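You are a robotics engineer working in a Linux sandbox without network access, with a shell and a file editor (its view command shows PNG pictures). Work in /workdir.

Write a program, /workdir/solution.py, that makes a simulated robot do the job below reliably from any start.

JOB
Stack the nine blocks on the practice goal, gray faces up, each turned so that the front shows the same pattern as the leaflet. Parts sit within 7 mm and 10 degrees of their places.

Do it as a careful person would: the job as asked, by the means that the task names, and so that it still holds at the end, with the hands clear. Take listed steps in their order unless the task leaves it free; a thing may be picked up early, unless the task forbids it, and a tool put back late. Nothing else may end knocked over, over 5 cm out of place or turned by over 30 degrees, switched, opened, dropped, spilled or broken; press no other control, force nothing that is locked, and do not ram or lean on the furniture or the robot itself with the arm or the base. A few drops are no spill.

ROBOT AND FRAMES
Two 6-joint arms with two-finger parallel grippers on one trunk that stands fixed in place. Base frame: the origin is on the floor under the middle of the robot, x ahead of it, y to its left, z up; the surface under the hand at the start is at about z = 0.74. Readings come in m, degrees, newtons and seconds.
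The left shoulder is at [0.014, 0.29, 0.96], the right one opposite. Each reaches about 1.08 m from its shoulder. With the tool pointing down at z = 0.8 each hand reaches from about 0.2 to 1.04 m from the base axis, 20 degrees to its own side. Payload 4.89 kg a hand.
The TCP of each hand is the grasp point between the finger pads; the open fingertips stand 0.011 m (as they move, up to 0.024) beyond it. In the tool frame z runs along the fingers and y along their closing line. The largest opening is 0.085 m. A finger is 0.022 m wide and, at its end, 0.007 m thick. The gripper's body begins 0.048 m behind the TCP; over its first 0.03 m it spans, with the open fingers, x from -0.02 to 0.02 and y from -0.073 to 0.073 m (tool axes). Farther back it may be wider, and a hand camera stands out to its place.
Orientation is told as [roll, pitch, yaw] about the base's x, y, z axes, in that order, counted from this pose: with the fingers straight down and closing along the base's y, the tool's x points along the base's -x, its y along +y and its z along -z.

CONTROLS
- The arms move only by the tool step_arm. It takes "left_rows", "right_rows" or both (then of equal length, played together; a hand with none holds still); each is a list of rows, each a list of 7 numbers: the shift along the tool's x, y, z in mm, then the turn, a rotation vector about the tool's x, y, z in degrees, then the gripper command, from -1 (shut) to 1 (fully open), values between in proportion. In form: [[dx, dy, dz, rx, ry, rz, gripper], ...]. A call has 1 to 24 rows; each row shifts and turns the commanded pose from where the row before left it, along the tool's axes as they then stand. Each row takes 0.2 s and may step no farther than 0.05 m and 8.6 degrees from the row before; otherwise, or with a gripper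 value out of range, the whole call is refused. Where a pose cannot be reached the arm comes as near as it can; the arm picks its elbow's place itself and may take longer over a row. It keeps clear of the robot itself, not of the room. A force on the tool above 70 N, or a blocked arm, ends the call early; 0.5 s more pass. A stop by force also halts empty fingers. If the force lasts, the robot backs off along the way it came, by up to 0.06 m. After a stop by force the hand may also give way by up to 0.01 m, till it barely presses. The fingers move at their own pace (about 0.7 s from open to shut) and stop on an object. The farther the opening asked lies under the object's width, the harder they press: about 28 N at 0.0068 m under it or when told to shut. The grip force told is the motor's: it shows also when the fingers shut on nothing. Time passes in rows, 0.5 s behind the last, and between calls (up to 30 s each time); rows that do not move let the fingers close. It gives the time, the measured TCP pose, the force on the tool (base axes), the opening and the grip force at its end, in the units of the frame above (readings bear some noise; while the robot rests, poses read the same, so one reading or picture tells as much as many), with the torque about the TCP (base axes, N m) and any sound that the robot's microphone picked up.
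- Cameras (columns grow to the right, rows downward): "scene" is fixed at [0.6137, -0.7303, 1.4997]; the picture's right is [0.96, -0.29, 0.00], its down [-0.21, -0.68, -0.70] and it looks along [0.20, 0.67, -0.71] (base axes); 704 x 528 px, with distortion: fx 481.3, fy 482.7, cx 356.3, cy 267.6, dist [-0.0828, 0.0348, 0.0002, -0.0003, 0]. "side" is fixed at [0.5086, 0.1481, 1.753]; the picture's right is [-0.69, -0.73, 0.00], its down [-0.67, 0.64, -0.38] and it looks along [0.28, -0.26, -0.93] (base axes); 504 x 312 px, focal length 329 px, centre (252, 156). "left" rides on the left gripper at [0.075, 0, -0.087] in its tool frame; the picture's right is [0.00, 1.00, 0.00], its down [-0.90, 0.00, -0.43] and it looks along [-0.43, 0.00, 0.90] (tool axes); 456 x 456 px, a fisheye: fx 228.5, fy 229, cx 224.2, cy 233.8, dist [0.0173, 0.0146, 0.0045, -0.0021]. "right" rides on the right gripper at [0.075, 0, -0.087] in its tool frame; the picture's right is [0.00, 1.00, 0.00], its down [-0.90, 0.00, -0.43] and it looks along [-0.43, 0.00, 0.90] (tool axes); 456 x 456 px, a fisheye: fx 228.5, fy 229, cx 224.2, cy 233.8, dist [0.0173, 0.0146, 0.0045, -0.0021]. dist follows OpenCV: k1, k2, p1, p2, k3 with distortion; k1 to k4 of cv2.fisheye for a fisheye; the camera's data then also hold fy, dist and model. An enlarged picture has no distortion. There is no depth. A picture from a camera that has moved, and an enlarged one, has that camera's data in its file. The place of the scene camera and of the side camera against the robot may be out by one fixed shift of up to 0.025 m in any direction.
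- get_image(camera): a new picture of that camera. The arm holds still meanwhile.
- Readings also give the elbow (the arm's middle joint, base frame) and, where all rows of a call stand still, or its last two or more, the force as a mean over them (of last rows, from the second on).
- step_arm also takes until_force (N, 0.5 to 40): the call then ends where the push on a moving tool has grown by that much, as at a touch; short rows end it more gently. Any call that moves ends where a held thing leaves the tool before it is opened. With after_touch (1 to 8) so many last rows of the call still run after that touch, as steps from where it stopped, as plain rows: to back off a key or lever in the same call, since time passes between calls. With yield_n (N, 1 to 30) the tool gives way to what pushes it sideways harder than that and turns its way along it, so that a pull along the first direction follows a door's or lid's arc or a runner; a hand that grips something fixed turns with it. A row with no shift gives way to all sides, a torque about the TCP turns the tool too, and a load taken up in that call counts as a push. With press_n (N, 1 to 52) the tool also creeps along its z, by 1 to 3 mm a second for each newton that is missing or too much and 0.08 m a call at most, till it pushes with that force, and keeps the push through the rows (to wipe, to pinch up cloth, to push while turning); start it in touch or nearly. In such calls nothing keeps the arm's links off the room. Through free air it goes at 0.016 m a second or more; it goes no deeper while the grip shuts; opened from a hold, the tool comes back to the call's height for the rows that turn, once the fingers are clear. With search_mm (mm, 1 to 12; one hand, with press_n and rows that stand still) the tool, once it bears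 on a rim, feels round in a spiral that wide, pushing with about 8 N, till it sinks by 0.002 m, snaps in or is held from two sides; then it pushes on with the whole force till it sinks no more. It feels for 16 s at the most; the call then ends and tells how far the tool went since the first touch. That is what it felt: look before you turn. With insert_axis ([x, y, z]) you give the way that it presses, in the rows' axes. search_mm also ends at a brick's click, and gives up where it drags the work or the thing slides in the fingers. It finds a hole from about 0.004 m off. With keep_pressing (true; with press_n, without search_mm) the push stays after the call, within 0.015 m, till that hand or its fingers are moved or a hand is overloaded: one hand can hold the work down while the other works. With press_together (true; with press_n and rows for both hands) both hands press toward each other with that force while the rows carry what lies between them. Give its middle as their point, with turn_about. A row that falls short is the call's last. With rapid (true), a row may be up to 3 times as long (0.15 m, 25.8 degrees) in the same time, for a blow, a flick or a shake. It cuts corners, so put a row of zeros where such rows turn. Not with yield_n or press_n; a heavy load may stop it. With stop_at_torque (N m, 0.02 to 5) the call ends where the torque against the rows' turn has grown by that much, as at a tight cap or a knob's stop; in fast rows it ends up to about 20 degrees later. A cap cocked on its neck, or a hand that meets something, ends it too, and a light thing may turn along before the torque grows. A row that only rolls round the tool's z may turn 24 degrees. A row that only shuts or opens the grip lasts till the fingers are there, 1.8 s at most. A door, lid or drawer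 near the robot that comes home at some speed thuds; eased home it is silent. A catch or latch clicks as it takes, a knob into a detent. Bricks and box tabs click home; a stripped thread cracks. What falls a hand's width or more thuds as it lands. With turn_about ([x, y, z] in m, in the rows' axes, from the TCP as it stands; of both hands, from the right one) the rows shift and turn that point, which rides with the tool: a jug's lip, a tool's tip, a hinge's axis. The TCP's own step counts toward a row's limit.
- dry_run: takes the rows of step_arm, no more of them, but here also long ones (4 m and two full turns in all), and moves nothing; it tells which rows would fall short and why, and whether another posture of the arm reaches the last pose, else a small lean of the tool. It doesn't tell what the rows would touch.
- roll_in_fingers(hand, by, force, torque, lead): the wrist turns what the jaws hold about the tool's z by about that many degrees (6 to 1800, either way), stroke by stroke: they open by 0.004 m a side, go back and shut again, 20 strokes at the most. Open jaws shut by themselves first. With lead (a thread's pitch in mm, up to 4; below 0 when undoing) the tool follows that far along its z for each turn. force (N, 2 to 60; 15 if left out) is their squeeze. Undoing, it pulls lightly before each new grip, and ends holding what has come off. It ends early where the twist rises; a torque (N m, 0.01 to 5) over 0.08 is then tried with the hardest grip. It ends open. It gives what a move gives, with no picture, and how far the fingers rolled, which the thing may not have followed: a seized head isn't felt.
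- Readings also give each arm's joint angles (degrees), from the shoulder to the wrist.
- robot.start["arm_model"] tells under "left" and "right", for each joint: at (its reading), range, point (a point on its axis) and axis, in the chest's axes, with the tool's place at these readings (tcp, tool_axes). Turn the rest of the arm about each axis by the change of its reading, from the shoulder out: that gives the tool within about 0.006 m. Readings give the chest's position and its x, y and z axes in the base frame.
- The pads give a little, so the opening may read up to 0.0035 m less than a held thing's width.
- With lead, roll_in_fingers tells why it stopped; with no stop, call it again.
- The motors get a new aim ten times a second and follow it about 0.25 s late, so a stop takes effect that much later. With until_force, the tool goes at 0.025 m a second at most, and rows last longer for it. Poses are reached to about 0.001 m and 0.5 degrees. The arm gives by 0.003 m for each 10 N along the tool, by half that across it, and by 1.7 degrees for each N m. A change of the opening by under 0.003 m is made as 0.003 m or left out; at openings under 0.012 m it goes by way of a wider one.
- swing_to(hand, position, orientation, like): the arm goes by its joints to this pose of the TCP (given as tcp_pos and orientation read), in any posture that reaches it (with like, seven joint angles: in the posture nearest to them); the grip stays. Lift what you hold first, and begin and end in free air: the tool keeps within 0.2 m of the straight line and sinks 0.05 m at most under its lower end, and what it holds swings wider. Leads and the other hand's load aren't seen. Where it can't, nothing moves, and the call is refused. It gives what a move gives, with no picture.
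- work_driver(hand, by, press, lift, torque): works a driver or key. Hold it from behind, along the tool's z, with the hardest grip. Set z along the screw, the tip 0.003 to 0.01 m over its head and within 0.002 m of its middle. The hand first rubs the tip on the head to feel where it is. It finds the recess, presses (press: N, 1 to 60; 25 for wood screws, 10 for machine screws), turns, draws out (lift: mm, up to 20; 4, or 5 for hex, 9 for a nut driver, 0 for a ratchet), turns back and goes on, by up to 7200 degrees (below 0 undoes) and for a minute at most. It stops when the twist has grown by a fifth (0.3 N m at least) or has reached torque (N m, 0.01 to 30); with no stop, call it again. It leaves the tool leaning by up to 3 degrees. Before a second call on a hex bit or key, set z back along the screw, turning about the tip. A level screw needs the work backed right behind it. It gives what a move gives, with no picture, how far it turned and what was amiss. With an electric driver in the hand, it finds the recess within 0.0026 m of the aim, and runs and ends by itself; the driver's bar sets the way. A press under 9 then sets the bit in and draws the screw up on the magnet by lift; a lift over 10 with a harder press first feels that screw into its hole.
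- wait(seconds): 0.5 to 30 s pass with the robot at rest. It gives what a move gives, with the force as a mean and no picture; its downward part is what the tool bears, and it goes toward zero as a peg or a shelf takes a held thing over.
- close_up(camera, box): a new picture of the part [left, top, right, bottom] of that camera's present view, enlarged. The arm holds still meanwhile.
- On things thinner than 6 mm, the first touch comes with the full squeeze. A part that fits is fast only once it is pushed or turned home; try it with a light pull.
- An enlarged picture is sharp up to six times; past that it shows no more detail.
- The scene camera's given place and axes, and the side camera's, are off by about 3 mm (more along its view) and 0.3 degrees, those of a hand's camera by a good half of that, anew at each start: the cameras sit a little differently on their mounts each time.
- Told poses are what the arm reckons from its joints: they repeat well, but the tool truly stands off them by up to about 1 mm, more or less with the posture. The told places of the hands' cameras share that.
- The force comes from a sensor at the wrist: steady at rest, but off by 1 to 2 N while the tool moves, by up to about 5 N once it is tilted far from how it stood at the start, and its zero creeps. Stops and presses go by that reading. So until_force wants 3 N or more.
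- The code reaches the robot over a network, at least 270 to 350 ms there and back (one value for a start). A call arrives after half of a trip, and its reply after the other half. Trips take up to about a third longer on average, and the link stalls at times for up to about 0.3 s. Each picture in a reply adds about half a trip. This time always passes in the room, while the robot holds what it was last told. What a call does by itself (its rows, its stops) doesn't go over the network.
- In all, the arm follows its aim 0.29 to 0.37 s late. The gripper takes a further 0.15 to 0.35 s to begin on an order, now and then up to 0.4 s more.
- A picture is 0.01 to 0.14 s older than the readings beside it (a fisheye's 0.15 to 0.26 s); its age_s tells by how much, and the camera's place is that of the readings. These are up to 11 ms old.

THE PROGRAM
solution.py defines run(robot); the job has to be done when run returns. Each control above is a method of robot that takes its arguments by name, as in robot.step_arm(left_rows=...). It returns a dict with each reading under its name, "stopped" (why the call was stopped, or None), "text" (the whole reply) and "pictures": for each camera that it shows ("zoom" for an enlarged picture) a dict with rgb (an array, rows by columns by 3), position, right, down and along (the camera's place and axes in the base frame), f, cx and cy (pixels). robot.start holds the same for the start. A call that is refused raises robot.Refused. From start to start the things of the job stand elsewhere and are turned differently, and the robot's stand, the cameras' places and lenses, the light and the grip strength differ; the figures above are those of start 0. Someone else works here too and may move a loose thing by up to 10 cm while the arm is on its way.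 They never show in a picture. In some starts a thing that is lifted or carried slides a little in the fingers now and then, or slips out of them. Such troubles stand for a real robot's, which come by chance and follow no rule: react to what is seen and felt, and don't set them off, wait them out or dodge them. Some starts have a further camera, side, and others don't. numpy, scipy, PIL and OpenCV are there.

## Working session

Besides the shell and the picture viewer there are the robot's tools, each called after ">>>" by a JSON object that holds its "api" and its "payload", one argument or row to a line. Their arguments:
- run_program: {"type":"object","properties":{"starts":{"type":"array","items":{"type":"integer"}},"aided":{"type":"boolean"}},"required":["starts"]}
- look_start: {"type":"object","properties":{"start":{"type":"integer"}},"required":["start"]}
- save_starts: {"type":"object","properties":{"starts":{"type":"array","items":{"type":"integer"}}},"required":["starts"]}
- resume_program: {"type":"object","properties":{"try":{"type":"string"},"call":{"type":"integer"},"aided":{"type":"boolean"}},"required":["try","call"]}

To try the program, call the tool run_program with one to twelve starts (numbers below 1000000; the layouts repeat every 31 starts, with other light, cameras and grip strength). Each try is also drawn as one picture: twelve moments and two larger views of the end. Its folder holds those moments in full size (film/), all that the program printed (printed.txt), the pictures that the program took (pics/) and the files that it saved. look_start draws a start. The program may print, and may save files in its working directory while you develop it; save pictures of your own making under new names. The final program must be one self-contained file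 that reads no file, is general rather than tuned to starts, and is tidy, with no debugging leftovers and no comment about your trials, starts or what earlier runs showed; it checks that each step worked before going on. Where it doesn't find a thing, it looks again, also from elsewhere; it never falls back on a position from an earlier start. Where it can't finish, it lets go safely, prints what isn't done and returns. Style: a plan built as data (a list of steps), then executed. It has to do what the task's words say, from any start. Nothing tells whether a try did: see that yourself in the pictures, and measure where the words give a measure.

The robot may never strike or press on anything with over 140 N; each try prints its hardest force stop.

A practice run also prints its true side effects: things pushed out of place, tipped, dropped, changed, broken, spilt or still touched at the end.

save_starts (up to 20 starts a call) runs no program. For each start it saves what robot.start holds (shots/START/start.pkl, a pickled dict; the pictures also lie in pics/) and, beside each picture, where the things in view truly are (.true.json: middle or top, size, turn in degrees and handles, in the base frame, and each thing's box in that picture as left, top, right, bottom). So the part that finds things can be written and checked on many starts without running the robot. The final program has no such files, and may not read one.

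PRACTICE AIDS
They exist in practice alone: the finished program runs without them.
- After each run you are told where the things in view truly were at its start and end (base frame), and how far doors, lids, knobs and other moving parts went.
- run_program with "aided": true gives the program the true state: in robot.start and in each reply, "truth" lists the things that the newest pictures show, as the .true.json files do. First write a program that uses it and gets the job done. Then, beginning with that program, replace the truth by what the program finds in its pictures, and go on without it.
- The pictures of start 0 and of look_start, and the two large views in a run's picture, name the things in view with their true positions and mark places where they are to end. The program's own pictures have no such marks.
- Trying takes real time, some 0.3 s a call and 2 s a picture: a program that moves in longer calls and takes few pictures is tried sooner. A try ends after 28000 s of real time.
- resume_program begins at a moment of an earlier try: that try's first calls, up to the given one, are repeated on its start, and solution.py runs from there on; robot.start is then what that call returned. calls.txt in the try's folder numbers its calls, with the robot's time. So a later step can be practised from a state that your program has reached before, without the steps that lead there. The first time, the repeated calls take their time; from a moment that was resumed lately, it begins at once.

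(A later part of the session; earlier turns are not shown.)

```bash
cd /workdir && ls && ls runs && cat build.sh && wc -l src/* && cat src/a_head.py src/b_vision.py
```

```text
build.sh
cam.py
explore3.py
mont.py
pics
replay.py
runs
shots
sol.py
solution.py
src
start0
t1.py
t2.py
t3.py
t4.py
v
003_start0
004_start0
005_start0
006_start32
006_start33
006_start34
006_start35
006_start38
006_start39
006_start40
006_start42
006_start49
006_start56
007_start0
008_start11
008_start18
008_start3
008_start8
cd /workdir; cat src/[a-e]_*.py > sol.py
if [ "$1" = final ]; then cp sol.py solution.py; else cat sol.py src/z_debug.py $1 > solution.py; fi
python3 -c "import solution"
  158 src/a_head.py
  338 src/b_vision.py
  152 src/c_world.py
  193 src/d_arm.py
  320 src/e_job.py
   77 src/z_debug.py
 1238 total
"""Stack the nine practice blocks on the goal so that their fronts show the leaflet's pattern.

The hand cameras find the goal, the leaflet and the blocks, and every picture updates a model of
the table. PLAN lists the steps of the job; each step acts on that model and checks its result.
Poses are 4 x 4 matrices in the base frame; lengths are in metres and angles in degrees.
"""
import functools
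import itertools
from collections import namedtuple

import cv2
import numpy as np
from scipy.optimize import least_squares
from scipy.spatial.transform import Rotation

# ------------------------------------------------------------------ the things of the job

TABLE_Z = 0.74
WORK_AREA = (0.45, 1.25, -0.80, 0.80)           # x from, x to, y from, y to
EDGE = 0.0508
HALF = EDGE / 2
GOAL_SIZE = np.array([0.109, 0.248, 0.030])     # front to back, along the row, height
GOAL_Z = TABLE_Z + GOAL_SIZE[2]
GOAL_PITCH = 0.0528                             # of the squares drawn on the goal
STACK_PITCH = 0.0532                            # leaves a little more air between neighbours
LEAFLET_SIZE = (0.42, 0.297)
LEAFLET_LEAN = 27.0

# A block's sides, counter-clockwise from its x axis, named by the corner that the triangle fills.
SIDES = ("lower left", "upper left", "lower right", "upper right")
COLOURS = ("black", "pink")
PAINT_INSET = {"gray": 0.0008, "black": 0.0027, "pink": 0.0010}

# The leaflet's stack. `across` counts block widths from the middle to the viewer's right.
Slot = namedtuple("Slot", "level across colour front")
STACK = [
    Slot(0, -0.5, "black", "lower left"),
    Slot(0, 0.5, "black", "lower right"),
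    Slot(0, -1.5, "black", "lower right"),
    Slot(0, 1.5, "black", "lower left"),
    Slot(1, -0.5, "pink", "upper right"),
    Slot(1, 0.5, "pink", "upper left"),
    Slot(2, -0.5, "pink", "lower right"),
    Slot(2, 0.5, "pink", "lower left"),
    Slot(3, 0.0, "black", "upper left"),
]

HANDS = {"left": 1, "right": -1}                # the sign of y on each hand's own side
FULL_OPENING = 0.085


class CannotFinish(Exception):
    """The job cannot be taken any further."""


# ------------------------------------------------------------------ geometry

def shift(x=0.0, y=0.0, z=0.0):
    pose = np.eye(4)
    pose[:3, 3] = x, y, z
    return pose


def turn(x=0.0, y=0.0, z=0.0):
    """The turn with this rotation vector."""
    pose = np.eye(4)
    pose[:3, :3] = cv2.Rodrigues(np.radians([x, y, z]))[0]
    return pose


def placed(rotation, position):
    pose = rotation.copy()
    pose[:3, 3] = position
    return pose


def apply(pose, points):
    return points @ pose[:3, :3].T + pose[:3, 3]


def local(pose, points):
    return (points - pose[:3, 3]) @ pose[:3, :3]


def unit(vectors):
    return vectors / (np.linalg.norm(vectors, axis=-1, keepdims=True) + 1e-12)


def wrap(angle):
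    return (angle + 180.0) % 360.0 - 180.0


def yaw_of(pose):
    return np.degrees(np.arctan2(pose[1, 0], pose[0, 0]))


def distance(a, b):
    return np.linalg.norm(a[:3, 3] - b[:3, 3])


def turn_between(a, b):
    """The rotation vector, in a's axes, that turns a into b."""
    return Rotation.from_matrix(a[:3, :3].T @ b[:3, :3]).as_rotvec(degrees=True)


def angle_between(a, b):
    return np.degrees(np.arccos(np.clip((np.sum(a[:3, :3] * b[:3, :3]) - 1) / 2, -1, 1)))


def swing(source, target):
    """The shortest turn that takes one direction into another."""
    axis = np.cross(source, target)
    return turn(*unit(axis) * np.degrees(np.arctan2(np.linalg.norm(axis), np.dot(source, target))))


def levelled(pose):
    """The cube's pose with its most upward face made level."""
    column = np.argmax(np.abs(pose[2, :3]))
    upward = pose[:3, column] * np.sign(pose[2, column])
    return placed(swing(upward, UP) @ pose, pose[:3, 3])


def box_distance(box, points):
    beyond = np.abs(local(box.pose, points)) - box.half
    return np.linalg.norm(np.maximum(beyond, 0), axis=-1) + np.minimum(beyond.max(axis=-1), 0)


def box_hides(box, eye, points):
    """Which of the points lie behind the box as seen from the eye."""
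    origin = local(box.pose, eye)
    ray = local(box.pose, points) - origin + 1e-12
    near, far = (-box.half - origin) / ray, (box.half - origin) / ray
    enters, leaves = np.minimum(near, far).max(axis=-1), np.maximum(near, far).min(axis=-1)
    return (enters < leaves) & (enters < 1) & (leaves > 0)


Box = namedtuple("Box", "pose half")
UP = np.array([0.0, 0.0, 1.0])
TOOL_DOWN = turn(y=180)
inverse = np.linalg.inv


@functools.cache
def gripper_spheres(opening):
    """The gripper with its camera, as rows of (x, y, z, radius) in the tool frame."""
    pad = 500 * opening
    tip = np.interp(opening, [0, 0.03, 0.051, 0.068, 0.085], [24, 24, 22, 18, 11])
    spheres = [(0, 0, -68, 20), (-42, 0, -100, 24), (82, 0, -100, 22), (55, 0, -113, 10)]
    spheres += [(0, 0, z, 42) for z in (-128, -160, -195)]
    for side in (-1, 1):
        spheres += [(0, side * 20, -72, 20), (0, side * 35, -88, 14)]
        for x in (-1, 1):
            spheres += [(11 * x, side * y, -55, 8) for y in (5, 15)]
            spheres += [(5 * x, side * (pad + 6.5), z, 6.5) for z in np.linspace(tip - 5, tip - 34, 5)]
            spheres += list(np.linspace((11 * x, side * (pad + 9), tip - 45, 9), (11 * x, side * 13, -77, 9), 7))
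            spheres += list(np.linspace((6 * x, side * (pad + 25), tip - 51, 9), (6 * x, side * 64, -84, 9), 6))
    return np.array(spheres) / 1000


# ------------------------------------------------------------------ pictures

WOOD, GRAY, PINK, BLACK = range(4)
PAINT = {"black": BLACK, "pink": PINK}
PALETTE = np.array([[170.0, 134, 76], [152, 149, 136], [180, 55, 67]])      # wood, gray, pink


class View:
    """A hand camera's picture, split into the colours of the job.

    `share` holds how surely each pixel is wood, gray, pink or black; `signal` holds a quantity for
    each that is linear in the pixel values, so that its steepest rise marks the colour's border.
    """

    def __init__(self, picture, hand, tool, opening):
        self.hand, self.tool = hand, tool
        self.told_pose = np.eye(4)
        self.told_pose[:3] = np.column_stack([picture[k] for k in ("right", "down", "along", "position")])
        self.pose = self.told_pose
        self.focal = np.array([picture["f"], picture["fy"]])
        self.centre = np.array([picture["cx"], picture["cy"]]) - 0.5
        self.lens = np.r_[np.asarray(picture["dist"])[::-1], 1.0]
        self._split_colours(cv2.GaussianBlur(picture["rgb"].astype(np.float32), (0, 0), 0.6))
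        self._mask_gripper(opening)

    def _split_colours(self, rgb):
        red, green, blue = np.moveaxis(rgb, -1, 0)
        wooden = (green > 50) & (red < 250) & (red > 1.08 * green) & (red < 1.55 * green) & (blue < 0.72 * green)
        table = np.median(rgb[wooden], axis=0) if wooden.sum() > 500 else PALETTE[0]
        mix = (rgb * PALETTE[0] / table) @ inverse(PALETTE)
        light = mix.sum(axis=-1)
        wood, gray, pink = np.moveaxis(mix, -1, 0)
        dark = np.clip((0.34 - light) / 0.12, 0, 1)[..., None]
        hues = np.clip((mix / np.maximum(light, 0.05)[..., None] - [0.2, 0.45, 0.25]) / 0.35, 0, 1)
        self.share = np.dstack([hues * (1 - dark), dark]).astype(np.float32)
        self.signal = np.dstack([light, (gray - wood - pink) / 1.5, pink, -light]).astype(np.float32)

    def _mask_gripper(self, opening):
        self.clear = np.zeros(self.share.shape[:2], np.float32)
        cv2.circle(self.clear, tuple(map(int, self.centre)), int(1.12 * self.focal[0]), 1, -1)
        ball = unit(np.array([p for p in itertools.product((-1.0, 0.0, 1.0), repeat=3) if any(p)]))
        for *middle, radius in gripper_spheres(opening):
            if middle[0] < 0.04:
                outline = self.project(apply(self.tool, middle + (radius + 0.0015) * ball))
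                cv2.fillConvexPoly(self.clear, cv2.convexHull(outline.astype(np.int32)), 0)

    @property
    def eye(self):
        return self.pose[:3, 3]

    def project(self, points, pose=None):
        seen = local(self.pose if pose is None else pose, points)
        aside = np.linalg.norm(seen[..., :2], axis=-1, keepdims=True) + 1e-12
        angle = np.minimum(np.arctan2(aside, seen[..., 2:]), 1.6)
        return self.centre + self.focal * seen[..., :2] / aside * angle * np.polyval(self.lens, angle ** 2)

    @staticmethod
    def read(layer, pixels):
        grid = np.float32(pixels if pixels.ndim == 3 else pixels[None])
        values = cv2.remap(layer, grid[..., 0], grid[..., 1], cv2.INTER_LINEAR)
        return values if pixels.ndim == 3 else values[0]

    def shows(self, points, boxes=()):
        shown = self.read(self.clear, self.project(points)) > 0.99
        for box in boxes:
            shown &= ~box_hides(box, self.eye, points)
        return shown

    def search_across(self, points, tangents, inwards, channels, kernel, reach):
        """Look across each piece of a line for the peak of the filtered signal.

        Gives the pixels found, the directions searched in, and the heights of the peaks.
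        """
        pixels = self.project(points)
        along = unit(self.project(points + 0.001 * tangents) - pixels)
        across = along[:, ::-1] * [1, -1]
        across *= np.sign(np.sum(across * (self.project(points + 0.001 * inwards) - pixels), axis=1))[:, None]
        rim = len(kernel) // 2
        steps = 0.5 * np.arange(-int(2 * reach) - rim - 1, int(2 * reach) + rim + 2)
        rows = np.arange(len(points))
        profile = self.read(self.signal, pixels[:, None] + steps[:, None] * across[:, None])[rows, :, channels]
        response = np.lib.stride_tricks.sliding_window_view(profile, len(kernel), axis=1) @ kernel
        before, middle, after = response[:, :-2], response[:, 1:-1], response[:, 2:]
        steps = steps[rim + 1:-rim - 1]
        peaks = np.where((middle >= before) & (middle > after), np.maximum(middle, 0), 0)
        best = np.argmax(np.minimum(peaks, 0.3 + 0.3 * peaks) * (1 - 0.5 * (steps / reach) ** 2), axis=1)
        a, b, c = before[rows, best], middle[rows, best], after[rows, best]
        offsets = steps[best] + np.clip(0.25 * (c - a) / np.maximum(2 * b - a - c, 1e-6), -0.25, 0.25)
        return pixels + offsets[:, None] * across, across, peaks[rows, best]


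STEP_KERNEL = np.array([-1.0, -1, -0.5, 0, 0.5, 1, 1]) / 2.5
RIDGE_KERNEL = np.array([-1.0, -1, -1, -0.5, 0, 1, 1.5, 2, 1.5, 1, 0, -0.5, -1, -1, -1]) / 7
CELL = 0.0025


def plane(z):
    """The work area at this height as a grid of points."""
    x, y = np.meshgrid(np.arange(*WORK_AREA[:2], CELL), np.arange(*WORK_AREA[2:], CELL), indexing="ij")
    return np.dstack([x, y, np.full_like(x, z)])


def from_above(view, layer, z):
    """A layer of the picture laid out on a level plane, and where that plane is in view."""
    grid = plane(z)
    pixels = view.project(grid)
    steep = view.eye[2] - z > 0.35 * np.linalg.norm(grid - view.eye, axis=-1)
    return view.read(layer, pixels), (view.read(view.clear, pixels) > 0.99) & steep


def match(layer, points, weights, yaws, z, least):
    """The poses, best first, at which the weighted sum of the layer over the points peaks."""
    rim = int(np.linalg.norm(points, axis=1).max() / CELL) + 2
    best, best_yaw = np.full(layer.shape, -np.inf, np.float32), np.zeros(layer.shape)
    for yaw in yaws:
        kernel = np.zeros((2 * rim + 1, 2 * rim + 1), np.float32)
        cells = np.rint(points @ turn(z=yaw)[:2, :2].T / CELL).astype(int) + rim
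        np.add.at(kernel, tuple(cells.T), weights)
        score = cv2.filter2D(np.float32(layer), -1, kernel, borderType=cv2.BORDER_CONSTANT)
        best_yaw[score > best] = yaw
        best = np.maximum(best, score)
    peaks = np.argwhere((best > least) & (best == cv2.dilate(best, np.ones((13, 13)))))
    grid = plane(z)
    return [shift(*grid[i, j]) @ turn(z=best_yaw[i, j]) for i, j in sorted(peaks, key=lambda p: -best[tuple(p)])]


def outline_pieces(corners, count):
    """Points along a convex polygon's sides, each with its side's direction and the way inward."""
    corners = np.array(corners, float)
    for a, b in zip(corners, np.roll(corners, -1, axis=0)):
        tangent = unit(b - a)
        inward = corners.mean(axis=0) - a
        for part in np.linspace(0.14, 0.86, count):
            yield a + part * (b - a), tangent, unit(inward - tangent * (inward @ tangent))


def contrast_template(corners, depths):
    """Weights that add up to 1 on a polygon that is filled inside and empty outside."""
    pieces = list(outline_pieces(corners, 16))
    points = [p + sign * depth * inward for sign in (1, -1) for depth in depths for p, _, inward in pieces]
    return np.array(points), np.repeat([1.0, -1.0], len(points) // 2) * 2 / len(points)


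# ------------------------------------------------------------------ the goal and the leaflet

def goal_lines():
    """Points on the goal's white lines, with the lines' directions and normals."""
    ends = np.array([-2, -1, 0, 1, 2]) * GOAL_PITCH + [0.0005, 0, 0, 0, -0.0005]
    pieces = [((x, y, 0), (1, 0, 0), (0, 1, 0)) for y in ends for x in np.linspace(-0.018, 0.018, 9)]
    pieces += [((x, (square + part) * GOAL_PITCH, 0), (0, 1, 0), (1, 0, 0))
               for x in (-0.0259, 0.0259) for square in range(-2, 2) for part in np.linspace(0.16, 0.84, 7)]
    return np.moveaxis(np.array(pieces, float), 1, 0)


def find_goal(views):
    """The rough pose of the goal's top (x to its back, y along the row), or None."""
    total = weight = 0
    for view in views:
        light, shown = from_above(view, view.signal[..., WOOD].copy(), GOAL_Z)
        ground = cv2.morphologyEx(light, cv2.MORPH_OPEN, np.ones((5, 5)))
        total += np.clip((light - ground) / 0.25, 0, 1) * (ground < 0.45) * shown
        weight += shown
    lines = cv2.GaussianBlur(total / np.maximum(weight, 1), (0, 0), 0.7)
    points, _, normals = goal_lines()[..., :2]
    template = np.vstack([points, points + 0.009 * normals, points - 0.009 * normals])
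    weights = np.repeat([1, -0.5, -0.5], len(points)) / len(points)
    found = match(lines, template, weights, np.arange(-60, 61, 1.5), GOAL_Z, 0.3)
    return found[0] if found else None


def fit_goal(views, goal, boxes):
    """Fit the goal's pose, and how each camera sits on its mount, to the lines in these views.

    Gives the pose, the mounts by hand, and how many points of the lines were met in each view.
    """
    points, tangents, normals = goal_lines()
    spread = np.r_[0.02, 0.02, 5.0, np.tile([0.0015, 0.0015, 0.003, 0.2, 0.2, 0.2], len(HANDS))]

    def unpack(scaled):
        x = scaled * spread
        mounts = {hand: shift(*m[:3]) @ turn(*m[3:]) for hand, m in zip(HANDS, x[3:].reshape(-1, 6))}
        return goal @ shift(x[0], x[1]) @ turn(z=x[2]), mounts

    def misses(scaled, sightings):
        pose, mounts = unpack(scaled)
        return [np.sum((view.project(apply(pose, at), view.told_pose @ mounts[view.hand]) - pixels) * across, axis=1)
                for view, at, pixels, across in sightings]

    scaled = np.zeros(len(spread))
    for reach in (9, 5, 3):
        pose, mounts = unpack(scaled)
        sightings = []
        for view in views:
            view.pose = view.told_pose @ mounts[view.hand]
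            at, axes = apply(pose, points), pose[:3, :3].T
            pixels, across, height = view.search_across(at, tangents @ axes, normals @ axes, WOOD, RIDGE_KERNEL, reach)
            good = view.shows(at, boxes) & (height > 0.1)
            sightings.append((view, points[good], pixels[good], across[good]))
        scaled = least_squares(lambda s: np.concatenate([*misses(s, sightings), s]), scaled,
                               loss="soft_l1", f_scale=0.7).x
    return (*unpack(scaled), [int(np.sum(np.abs(miss) < 1.2)) for miss in misses(scaled, sightings)])


def find_leaflet(views):
    """A box round the leaflet, found by the edge on which it stands, or None."""
    total = weight = 0
    for view in views:
        share, shown = from_above(view, view.share, TABLE_Z)
        total += share * shown[..., None]
        weight += shown[..., None]
    share = total / np.maximum(weight, 1)
    foot = np.roll(share[..., GRAY], -4, axis=0) * np.roll(share[..., WOOD], 4, axis=0)
    width, height = LEAFLET_SIZE
    line = np.array([(x, y) for x in (-0.005, 0, 0.005) for y in np.linspace(-width / 2, width / 2, 120)])
    found = match(foot, line, np.full(len(line), 1 / len(line)), np.arange(-45, 46, 1.5), TABLE_Z, 0.2)
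    face = np.array([(0, y, z) for y in np.linspace(-0.2, 0.2, 30) for z in np.linspace(0.01, 0.28, 20)])
    for pose in found:
        sheet = pose @ turn(y=LEAFLET_LEAN)
        at = apply(sheet, face)
        seen = np.vstack([view.read(view.share, view.project(at))[view.shows(at)] for view in views])
        if len(seen) > 100 and seen[:, GRAY].mean() > 0.5 and seen[:, PINK].mean() > 0.004:
            return Box(sheet @ shift(0.02, 0, height / 2), np.array([0.02, width / 2 + 0.02, height / 2]))
    return None


# ------------------------------------------------------------------ blocks in pictures

Skin = namedtuple("Skin", "points tangents inwards normals paints")


def block_skins(colour):
    """A block's colour borders, and spots inside its coloured and bare patches."""
    patches = []
    half = HALF - PAINT_INSET["gray"]
    for sign in (1, -1):
        corners = [(x * half, y * half, sign * HALF) for x, y in ((1, 1), (-1, 1), (-1, -1), (1, -1))]
        patches.append((np.array(corners), sign * UP, GRAY))
    leg = HALF - PAINT_INSET[colour]
    for index, side in enumerate(SIDES):
        y, z = leg * (1 if "right" in side else -1), leg * (1 if "upper" in side else -1)
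        facing = turn(z=90 * index)
        for sign, paint in ((1, PAINT[colour]), (-1, WOOD)):
            corners = np.array([(HALF, sign * y, sign * z), (HALF, -y, z), (HALF, y, -z)])
            patches.append((apply(facing, corners), facing[:3, 0], paint))
    borders = [(*piece, normal, paint) for corners, normal, paint in patches if paint != WOOD
               for piece in outline_pieces(corners, 10)]
    spots = [(0.6 * point + 0.4 * corners.mean(axis=0), tangent, inward, normal, paint)
             for corners, normal, paint in patches for point, tangent, inward in outline_pieces(corners, 4)]
    return tuple(Skin(*map(np.array, zip(*rows))) for rows in (borders, spots))


BORDERS, SPOTS = ({colour: block_skins(colour)[kind] for colour in COLOURS} for kind in (0, 1))

# How far a fit may shift and turn a block, along and about three axes.
UNMOVED = np.array([0.0003, 0.0003, 0.0003, 0.1, 0.1, 0.3])
RESTING = np.array([0.02, 0.02, 0.0001, 0.05, 0.05, 20])        # base axes
HELD = np.array([0.01, 0.0003, 0.01, 0.1, 10, 0.1])             # tool axes
FREE = np.array([0.02, 0.02, 0.02, 20, 20, 20])


def exposed(view, pose, skin, boxes):
    """The part of a block's skin that the view shows, in the base frame."""
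    points, axes = apply(pose, skin.points), pose[:3, :3].T
    sight = view.eye - points
    facing = np.sum(unit(sight) * (skin.normals @ axes), axis=1)
    pixels_wide = facing * EDGE * view.focal[0] / np.linalg.norm(sight, axis=1)
    keep = (facing > 0.15) & (pixels_wide > 8) & view.shows(points, boxes)
    return Skin(points[keep], *(vectors[keep] @ axes for vectors in skin[1:4]), skin.paints[keep])


def agreement(view, pose, colour, boxes):
    """For each spot of the block that is in view, how well the picture has its colour there."""
    spots = exposed(view, pose, SPOTS[colour], boxes)
    if not len(spots.points):
        return np.zeros(0)
    return view.read(view.share, view.project(spots.points))[np.arange(len(spots.paints)), spots.paints]


def pattern_votes(view, pose, boxes):
    """How well each colour (rows) and quarter turn about the gray axis (columns) fits the picture."""
    votes = np.array([[agreement(view, pose @ turn(z=90 * quarter), colour, boxes).sum() for quarter in range(4)]
                      for colour in COLOURS])
    return votes - votes.max()


def fit_block(view, pose, colour, boxes, freedom, axes=np.eye(4), slack=0.007):
    """Lay a block's colour borders on the picture. Gives its pose and a quality from 0 to 1."""
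    frame = placed(axes, pose[:3, 3])
    in_frame = inverse(frame) @ pose

    def moved(scaled):
        x = scaled * freedom
        return frame @ shift(*x[:3]) @ turn(*x[3:]) @ in_frame

    scaled = np.zeros(6)
    per_metre = view.focal[0] / np.linalg.norm(pose[:3, 3] - view.eye)
    for reach in np.maximum(per_metre * slack * np.array([1, 0.8, 0.5, 0.3, 0.2]), 2.5):
        skin = exposed(view, moved(scaled), BORDERS[colour], boxes)
        if len(skin.points) < 12:
            return pose, 0.0
        pixels, across, height = view.search_across(*skin[:3], skin.paints, STEP_KERNEL, reach)
        on_block = local(moved(scaled), skin.points)

        def misses(trial):
            return np.sum((view.project(apply(moved(trial), on_block)) - pixels) * across, axis=1)

        slopes = np.column_stack([(misses(scaled + step) - misses(scaled)) / 1e-3 for step in 1e-3 * np.eye(6)])
        for scale in (0.6 * reach, 0.3 * reach, 0.2 * reach):
            miss = misses(scaled)
            weighted = slopes.T * np.clip((height - 0.05) / 0.2, 0, 1) / (1 + (miss / scale) ** 2)
            scaled -= np.linalg.solve(weighted @ slopes + np.eye(6), weighted @ miss + scaled)
    met = np.mean((height > 0.1) & (np.abs(misses(scaled)) < max(1.2, 0.001 * per_metre)))
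    spots = agreement(view, moved(scaled), colour, boxes)
    return moved(scaled), (met * spots.mean() if len(spots) else 0.0)


def block_guesses(view, top_z, tumbled):
    """Rough poses of upright (or else tumbled) cubes whose upper face lies at about this height."""
    share, shown = from_above(view, view.share, top_z)
    share = share * shown[..., None]
    if not tumbled:
        square = contrast_template(HALF * np.array([(1, 1), (-1, 1), (-1, -1), (1, -1)]), (0.003, 0.006))
        return [top @ shift(z=-HALF) for top in match(share[..., GRAY], *square, np.arange(0, 90, 7.5), top_z, 0.45)]
    guesses = []
    for colour in COLOURS:
        corners = (HALF - PAINT_INSET[colour]) * np.array([(1, 1), (-1, 1), (1, -1)])
        triangle = contrast_template(corners, (0.003, 0.005))
        for top in match(share[..., PAINT[colour]], *triangle, np.arange(0, 360, 12), top_z, 0.62):
            guesses += [top @ shift(z=-HALF) @ tip for tip in (turn(x=90), turn(y=90))]
    return guesses


def likeliest(view, pose, boxes):
    """The block's pose, turned to the pattern that fits the picture best, and its colour."""
    colour, quarter = np.unravel_index(np.argmax(pattern_votes(view, pose, boxes)), (len(COLOURS), 4))
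    return pose @ turn(z=90 * quarter), COLOURS[colour]
```

```bash
cd /workdir && cat src/c_world.py src/d_arm.py
```

```text
# ------------------------------------------------------------------ the model of the table

FLIP = turn(z=-90) @ turn(x=180)        # turned over like this, a block looks the same
GOOD_FIT, FAIR_FIT, NO_FIT = 0.7, 0.55, 0.35
PLACE_TOLERANCE = (0.004, 4.0)          # stricter than the job asks, to allow for the cameras


class Block:
    def __init__(self, pose, colour):
        self.pose = pose
        self.votes = np.zeros((len(COLOURS), 4))
        self.votes[COLOURS.index(colour), 0] = 0.1
        self.seen_from = np.inf         # the range of the picture that gave the pose
        self.last_view = None

    @property
    def colour(self):
        return COLOURS[np.argmax(self.votes[:, 0])]

    @property
    def certain(self):
        second, first = np.sort(self.votes, axis=None)[-2:]
        return first - second > 5

    @property
    def box(self):
        return Box(self.pose, np.full(3, HALF))

    @property
    def leaning(self):
        return angle_between(self.pose, levelled(self.pose)) > 3

    def put(self, pose):
        self.pose, self.seen_from = (pose @ FLIP if pose[2, 2] < -0.7 else pose), np.inf

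    def count_votes(self, votes):
        self.votes += votes
        self.votes = np.maximum(self.votes - self.votes.max(), -20)
        quarter = np.argmax(self.votes.max(axis=0))
        self.votes, self.pose = np.roll(self.votes, -quarter, axis=1), self.pose @ turn(z=90 * quarter)


class World:
    def __init__(self):
        self.goal = self.leaflet = None
        self.blocks = []                # all but one that is being carried
        self.bare_table = np.zeros(plane(TABLE_Z).shape[:2], bool)

    @property
    def plate(self):
        return Box(self.goal @ shift(z=-GOAL_SIZE[2] / 2), GOAL_SIZE / 2)

    def boxes(self, without=None):
        fixed = ([] if self.goal is None else [self.plate]) + ([self.leaflet] if self.leaflet else [])
        return fixed + [block.box for block in self.blocks if block is not without]

    def slot_pose(self, slot):
        return (self.goal @ shift(0, -slot.across * STACK_PITCH, (slot.level + 0.5) * EDGE)
                @ turn(z=180 - 90 * SIDES.index(slot.front)))

    def block_in(self, slot):
        """The block that fills this slot as the leaflet asks, or None."""
        pose = self.slot_pose(slot)
        for block in self.blocks:
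            if (block.colour == slot.colour and distance(block.pose, pose) < PLACE_TOLERANCE[0]
                    and angle_between(block.pose, pose) < PLACE_TOLERANCE[1]):
                return block
        return None

    def load_on(self, block):
        """The blocks that rest on this one."""
        return [other for other in self.blocks
                if other.pose[2, 3] > block.pose[2, 3] + HALF and box_distance(block.box, other.pose[:3, 3]) < 0.033]

    def in_the_way(self, block):
        """Whether the block is on the goal, or so near that it hinders building."""
        return np.all(np.abs(local(self.goal, block.pose[:3, 3])[:2]) < GOAL_SIZE[:2] / 2 + 0.022)

    def floor_under(self, point):
        """The height of the highest level surface below the middle of a block at this point."""
        tops = [TABLE_Z]
        for box in [self.plate] + [block.box for block in self.blocks if not block.leaning]:
            middle = box.pose[2, 3]
            if middle < point[2] - HALF and box_distance(box, np.r_[point[:2], middle]) < 0.012:
                tops.append(middle + box.half[2])
        return max(tops)

    def free_spots(self, without=None):
        """Places on the table where a block can be put down and taken up again."""
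        grid = plane(TABLE_Z + HALF)[::8, ::8]
        spots = grid[cv2.blur(np.float32(self.bare_table), (49, 49))[::8, ::8] > 0.95]
        for box in self.boxes(without):
            spots = spots[box_distance(box, spots) > 0.065]
        chosen = []
        for spot in sorted(spots, key=lambda p: np.linalg.norm(p - apply(self.goal, np.array([-0.1, 0, 0])))):
            if len(chosen) < 14 and all(np.linalg.norm(spot - other) > 0.07 for other in chosen):
                chosen.append(spot)
        return chosen

    def update(self, view, expected, carried=()):
        """Check the known blocks against a picture, and add those that are new in it."""
        wood, shown = from_above(view, view.share[..., WOOD].copy(), TABLE_Z)
        self.bare_table |= shown & (wood > 0.5)
        for block in sorted(self.blocks, key=lambda b: distance(b.pose, view.pose)):
            self._recheck(block, view, carried)
        self._discover(view, block_guesses(view, TABLE_Z + EDGE, False), carried)
        raised = [GOAL_Z + EDGE * level for level in range(1, 5)] + [TABLE_Z + 2 * EDGE]
        for top_z, tumbled in [(TABLE_Z + EDGE, True), *itertools.product(raised, (False, True))]:
            if len(self.blocks) < expected:
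                self._discover(view, block_guesses(view, top_z, tumbled), carried)

    def _recheck(self, block, view, carried):
        """Near, steep views measure a block anew; others only tell whether it still lies there."""
        boxes = self.boxes(block) + list(carried)
        away = distance(block.pose, view.pose)
        if away > 0.5 or len(exposed(view, block.pose, BORDERS[block.colour], boxes).points) < 27:
            return
        pose, colour = (block.pose, block.colour) if block.certain else likeliest(view, block.pose, boxes)
        _, unmoved = fit_block(view, pose, colour, boxes, UNMOVED, slack=0.003)
        top_points = np.sum(exposed(view, pose, BORDERS[colour], boxes).normals[:, 2] > 0.7)
        measures = away < 1.25 * block.seen_from and view.eye[2] - pose[2, 3] > 0.55 * away and top_points >= 27
        if measures or unmoved < FAIR_FIT:
            fitted, quality = fit_block(view, pose, colour, boxes, FREE if block.leaning else RESTING)
            if quality > GOOD_FIT and (measures or quality > unmoved + 0.35):
                block.pose, block.seen_from, unmoved = fitted @ inverse(pose) @ block.pose, away, quality
            elif max(quality, unmoved) < NO_FIT and away < 0.4 and len(agreement(view, pose, colour, boxes)) >= 11:
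                self.blocks.remove(block)
        if unmoved > FAIR_FIT:
            block.count_votes(pattern_votes(view, block.pose, boxes))
            block.last_view = view

    def _discover(self, view, guesses, carried):
        fits = []
        for guess in filter(self._has_room, guesses):
            boxes = self.boxes() + list(carried)
            if abs(guess[2, 3] - HALF - self.floor_under(guess[:3, 3])) < 0.004:
                pose, _ = fit_block(view, *likeliest(view, guess, boxes), boxes, RESTING)
                pose, colour = likeliest(view, pose, boxes)
                fits.append((*fit_block(view, pose, colour, boxes, RESTING), colour))
        for pose, quality, colour in sorted(fits, key=lambda fit: -fit[1]):
            boxes = self.boxes() + list(carried)
            enough = len(exposed(view, pose, BORDERS[colour], boxes).points) >= 30
            if quality > GOOD_FIT and enough and self._has_room(pose) and distance(pose, view.pose) < 0.55:
                block = Block(pose, colour)
                block.seen_from, block.last_view = distance(pose, view.pose), view
                block.count_votes(pattern_votes(view, pose, boxes))
                self.blocks.append(block)

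    def _has_room(self, pose):
        return all(box_distance(box, pose[:3, 3]) > HALF - 0.008 for box in self.boxes())


# ------------------------------------------------------------------ the arms

ROW_SHIFT, ROW_TURN, ROWS_PER_CALL = 0.04, 8.0, 24
CUBE_POINTS = HALF * np.array(list(itertools.product((-1, -1 / 3, 1 / 3, 1), repeat=3)))


class Arm:
    """One arm: where it reaches, what it would touch, and its moves."""

    def __init__(self, robot, hand):
        self.robot, self.hand, self.side = robot, hand, HANDS[hand]
        model = robot.start["arm_model"][hand]
        joints, axes = np.array(model["point"]), np.array(model["axis"])
        self.shoulder = joints[0] + robot.start["chest position"]
        upper, fore = (np.linalg.norm(np.cross(joints[b] - joints[a], axes[1])) for a, b in ((1, 3), (3, 4)))
        self.span = upper + fore - 0.008                # short of a straight elbow
        self.offset = (joints[6] - joints[0]) @ axes[1]
        self.wrist_length = abs((joints[6] - joints[5]) @ axes[5])
        self.tool_length = abs((np.array(model["tcp"]) - joints[5]) @ axes[6])
        self.roll_limit = model["range"][6][1] - 5
        self.mount = np.eye(4)                          # the camera's true pose in its told one
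        self.reading = robot.start
        self.aim = self.tool

    @property
    def tool(self):
        pose = shift(*self.reading[self.hand + "_tcp_pos"])
        pose[:3, :3] = Rotation.from_euler("xyz", self.reading[self.hand + "_orientation"], degrees=True).as_matrix()
        return pose @ TOOL_DOWN

    @property
    def opening(self):
        return self.reading[self.hand + "_width"]

    @property
    def rest(self):
        return shift(0.55, 0.47 * self.side, TABLE_Z + 0.26) @ TOOL_DOWN

    def _wrist(self, position, axis):
        """The outer and inner wrist joints, and the level axis about which the elbow bends."""
        outer = position - self.tool_length * axis
        x, y, _ = outer - self.shoulder
        heading = np.arctan2(y, x) - np.arcsin(np.clip(self.offset / np.hypot(x, y), -1, 1))
        hinge = np.array([-np.sin(heading), np.cos(heading), 0])
        return outer, outer - self.wrist_length * unit(np.cross(axis, hinge)), hinge

    def roll(self, tool):
        """The angle of the last joint."""
        outer, inner, _ = self._wrist(tool[:3, 3], tool[:3, 2])
        return np.degrees(np.arctan2(tool[:3, 1] @ (inner - outer), tool[:3, 0] @ (inner - outer)))

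    def _tool_with(self, position, axis, roll):
        outer, inner, _ = self._wrist(position, axis)
        x = unit(inner - outer)
        pose = np.eye(4)
        pose[:3] = np.column_stack([x, np.cross(axis, x), axis, position])
        return pose @ turn(z=-roll)

    def spare_reach(self, tool):
        _, inner, hinge = self._wrist(tool[:3, 3], tool[:3, 2])
        return self.span - np.linalg.norm(inner - self.offset * hinge - self.shoulder)

    def within_reach(self, tool):
        """The pose, drawn toward the shoulder as far as is needed to reach it."""
        while self.spare_reach(tool) < 0.002:
            tool = shift(*0.01 * unit((self.shoulder - tool[:3, 3])[:2])) @ tool
        return tool

    def clearance(self, tool, opening, boxes, grasp=None):
        """The least gap between the arm, with a block if a grasp is given, and the table or the boxes."""
        spheres = gripper_spheres(round(opening, 3))
        outer, inner, hinge = self._wrist(tool[:3, 3], tool[:3, 2])
        links = np.vstack([outer, inner, np.linspace(inner - self.offset * hinge, self.shoulder, 14)[:6]])
        points, radii = np.vstack([apply(tool, spheres[:, :3]), links]), np.r_[spheres[:, 3], [0.07] * len(links)]
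        if grasp is not None:
            points = np.vstack([points, apply(tool @ inverse(grasp), CUBE_POINTS)])
            radii = np.r_[radii, np.zeros(len(CUBE_POINTS))]
        return min(np.min(gap - radii) for gap in [points[:, 2] - TABLE_Z] + [box_distance(b, points) for b in boxes])

    def line(self, start, end, step=ROW_SHIFT):
        """Poses, one for each row, along a straight line on which the last joint stays in its range."""
        a, b = (np.r_[pose[:3, 3], pose[:3, 2], self.roll(pose)] for pose in (start, end))
        for count in itertools.count(int(max(distance(start, end) / step, angle_between(start, end) / ROW_TURN)) + 1):
            poses = [self._tool_with(v[:3], unit(v[3:6]), v[6]) for v in np.linspace(a, b, count + 1)]
            if max(map(angle_between, poses, poses[1:])) < ROW_TURN:
                return poses[1:]

    def path(self, corners):
        """Straight lines through these poses, with a pause at each."""
        poses = [self.aim]
        for corner in corners:
            if distance(poses[-1], corner) > 0.0002 or angle_between(poses[-1], corner) > 0.1:
                poses += self.line(poses[-1], corner) + [corner]
        return poses[1:]

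    def follow(self, poses, opening, **options):
        """Move through the poses. Tells whether the tool got to the last one."""
        command = float(np.clip(2 * opening / FULL_OPENING - 1, -1, 1))
        for first in range(0, len(poses), ROWS_PER_CALL):
            part = poses[first:first + ROWS_PER_CALL]
            rows = [[*map(float, 1000 * local(a, b[:3, 3])), *map(float, turn_between(a, b)), command]
                    for a, b in zip([self.aim] + part, part)]
            self.reading = self.robot.step_arm(**{self.hand + "_rows": np.round(rows, 4).tolist()}, **options)
            tool, aim = self.tool, part[-1]
            if self.reading["stopped"] or distance(tool, aim) > 0.004 or angle_between(tool, aim) > 2:
                self.aim = tool
                return False
            self.aim = aim @ shift(*0.25 * local(aim, tool[:3, 3])) @ turn(*0.25 * turn_between(aim, tool))
        return True

    def grip(self, opening):
        self.follow([self.aim], opening)


# ------------------------------------------------------------------ choosing moves

PICK_OPENING = 0.070
HOVER = 0.064                           # lifts a block, or the fingers, clear of its neighbours

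# Tool poses in a block's frame: any two opposite faces, from any side in steps of 15 degrees.
GRASPS = np.array([closing @ turn(y=angle) @ shift(z=-0.005)
                   for closing in (turn(), turn(z=90), turn(z=180), turn(z=-90), turn(x=90), turn(x=-90))
                   for angle in range(0, 360, 15)])
CUBE_TURNS = [placed(grasp, (0, 0, 0)) for grasp in GRASPS[::6]]

Move = namedtuple("Move", "block arm grasp target")


def access_cost(arm, tool, boxes, spare=0.004):
    """How awkward it is to lower the hand to this pose and leave again; infinite if it can't be done."""
    reach = min(arm.spare_reach(tool), arm.spare_reach(shift(z=HOVER) @ tool))
    roll = abs(arm.roll(tool))
    if reach < spare or roll > arm.roll_limit - 1000 * spare or tool[1, 3] * arm.side < -0.22:
        return np.inf
    gap = min(arm.clearance(shift(z=rise) @ tool, PICK_OPENING, boxes) for rise in (0, HOVER / 2, HOVER))
    if gap < spare / 2:
        return np.inf
    lean = np.degrees(np.arccos(np.clip(-tool[2, 2], -1, 1)))
    return (lean / 30) ** 2 + 0.5 * (roll / 180) ** 2 + max(0, 1 - gap / 0.008) * 3 + max(0, 1 - reach / 0.015)


def grasp_costs(arms, poses, boxes, most_lean):
    """The cost of each arm and grasp (columns) on a block at each of the poses (rows)."""
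    costs, known = np.full((len(poses), len(arms), len(GRASPS)), np.inf), {}
    for row, pose in enumerate(poses):
        tools = pose @ GRASPS
        for index in np.flatnonzero(-tools[:, 2, 2] > np.cos(np.radians(most_lean))):
            key = np.rint(tools[index] * 1000).astype(int).tobytes()
            if key not in known:
                known[key] = [access_cost(arm, tools[index], boxes) for arm in arms]
            costs[row, :, index] = known[key]
    return costs.reshape(len(poses), len(arms) * len(GRASPS))


def table_poses(world):
    """All the ways to lay a block on the table's free spots."""
    return [shift(*spot) @ turn(z=yaw) @ way for spot in world.free_spots() for yaw in (0, 45) for way in CUBE_TURNS]


def choose_move(world, arms, blocks, target=None):
    """The first move of the easiest way to get one of the blocks to the target, or None.

    A block is set down on the table in between where it has to change hands, be gripped anew or
    be rolled gray side up. Without a target, any free spot on the table will do.
    """
    if not blocks:
        return None
    picks = np.vstack([grasp_costs(arms, [block.pose], world.boxes(block), 50) for block in blocks])

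    def best_move(targets, onward):
        ways = np.array([[distance(block.pose, pose) for pose in targets] for block in blocks])
        total = picks[:, None] + onward[None] + ways.reshape(len(blocks), -1, 1)
        if not np.isfinite(total).any():
            return None
        block, place, grip = np.unravel_index(np.argmin(total), total.shape)
        return Move(blocks[block], arms[grip // len(GRASPS)], GRASPS[grip % len(GRASPS)], targets[place])

    boxes = world.boxes(blocks[0] if len(blocks) == 1 else None)
    if target is not None:
        onward = grasp_costs(arms, [target, target @ FLIP], boxes, 35)
        if move := best_move([target, target @ FLIP], onward):
            return move
    stops = table_poses(world)
    at_stops = grasp_costs(arms, stops, boxes, 50)
    if target is None or not stops:
        return best_move(stops, at_stops)
    for _ in range(3):
        onward = at_stops + (at_stops + onward.min(axis=0)).min(axis=1, keepdims=True)
        if move := best_move(stops, onward):
            return move
    return None
```

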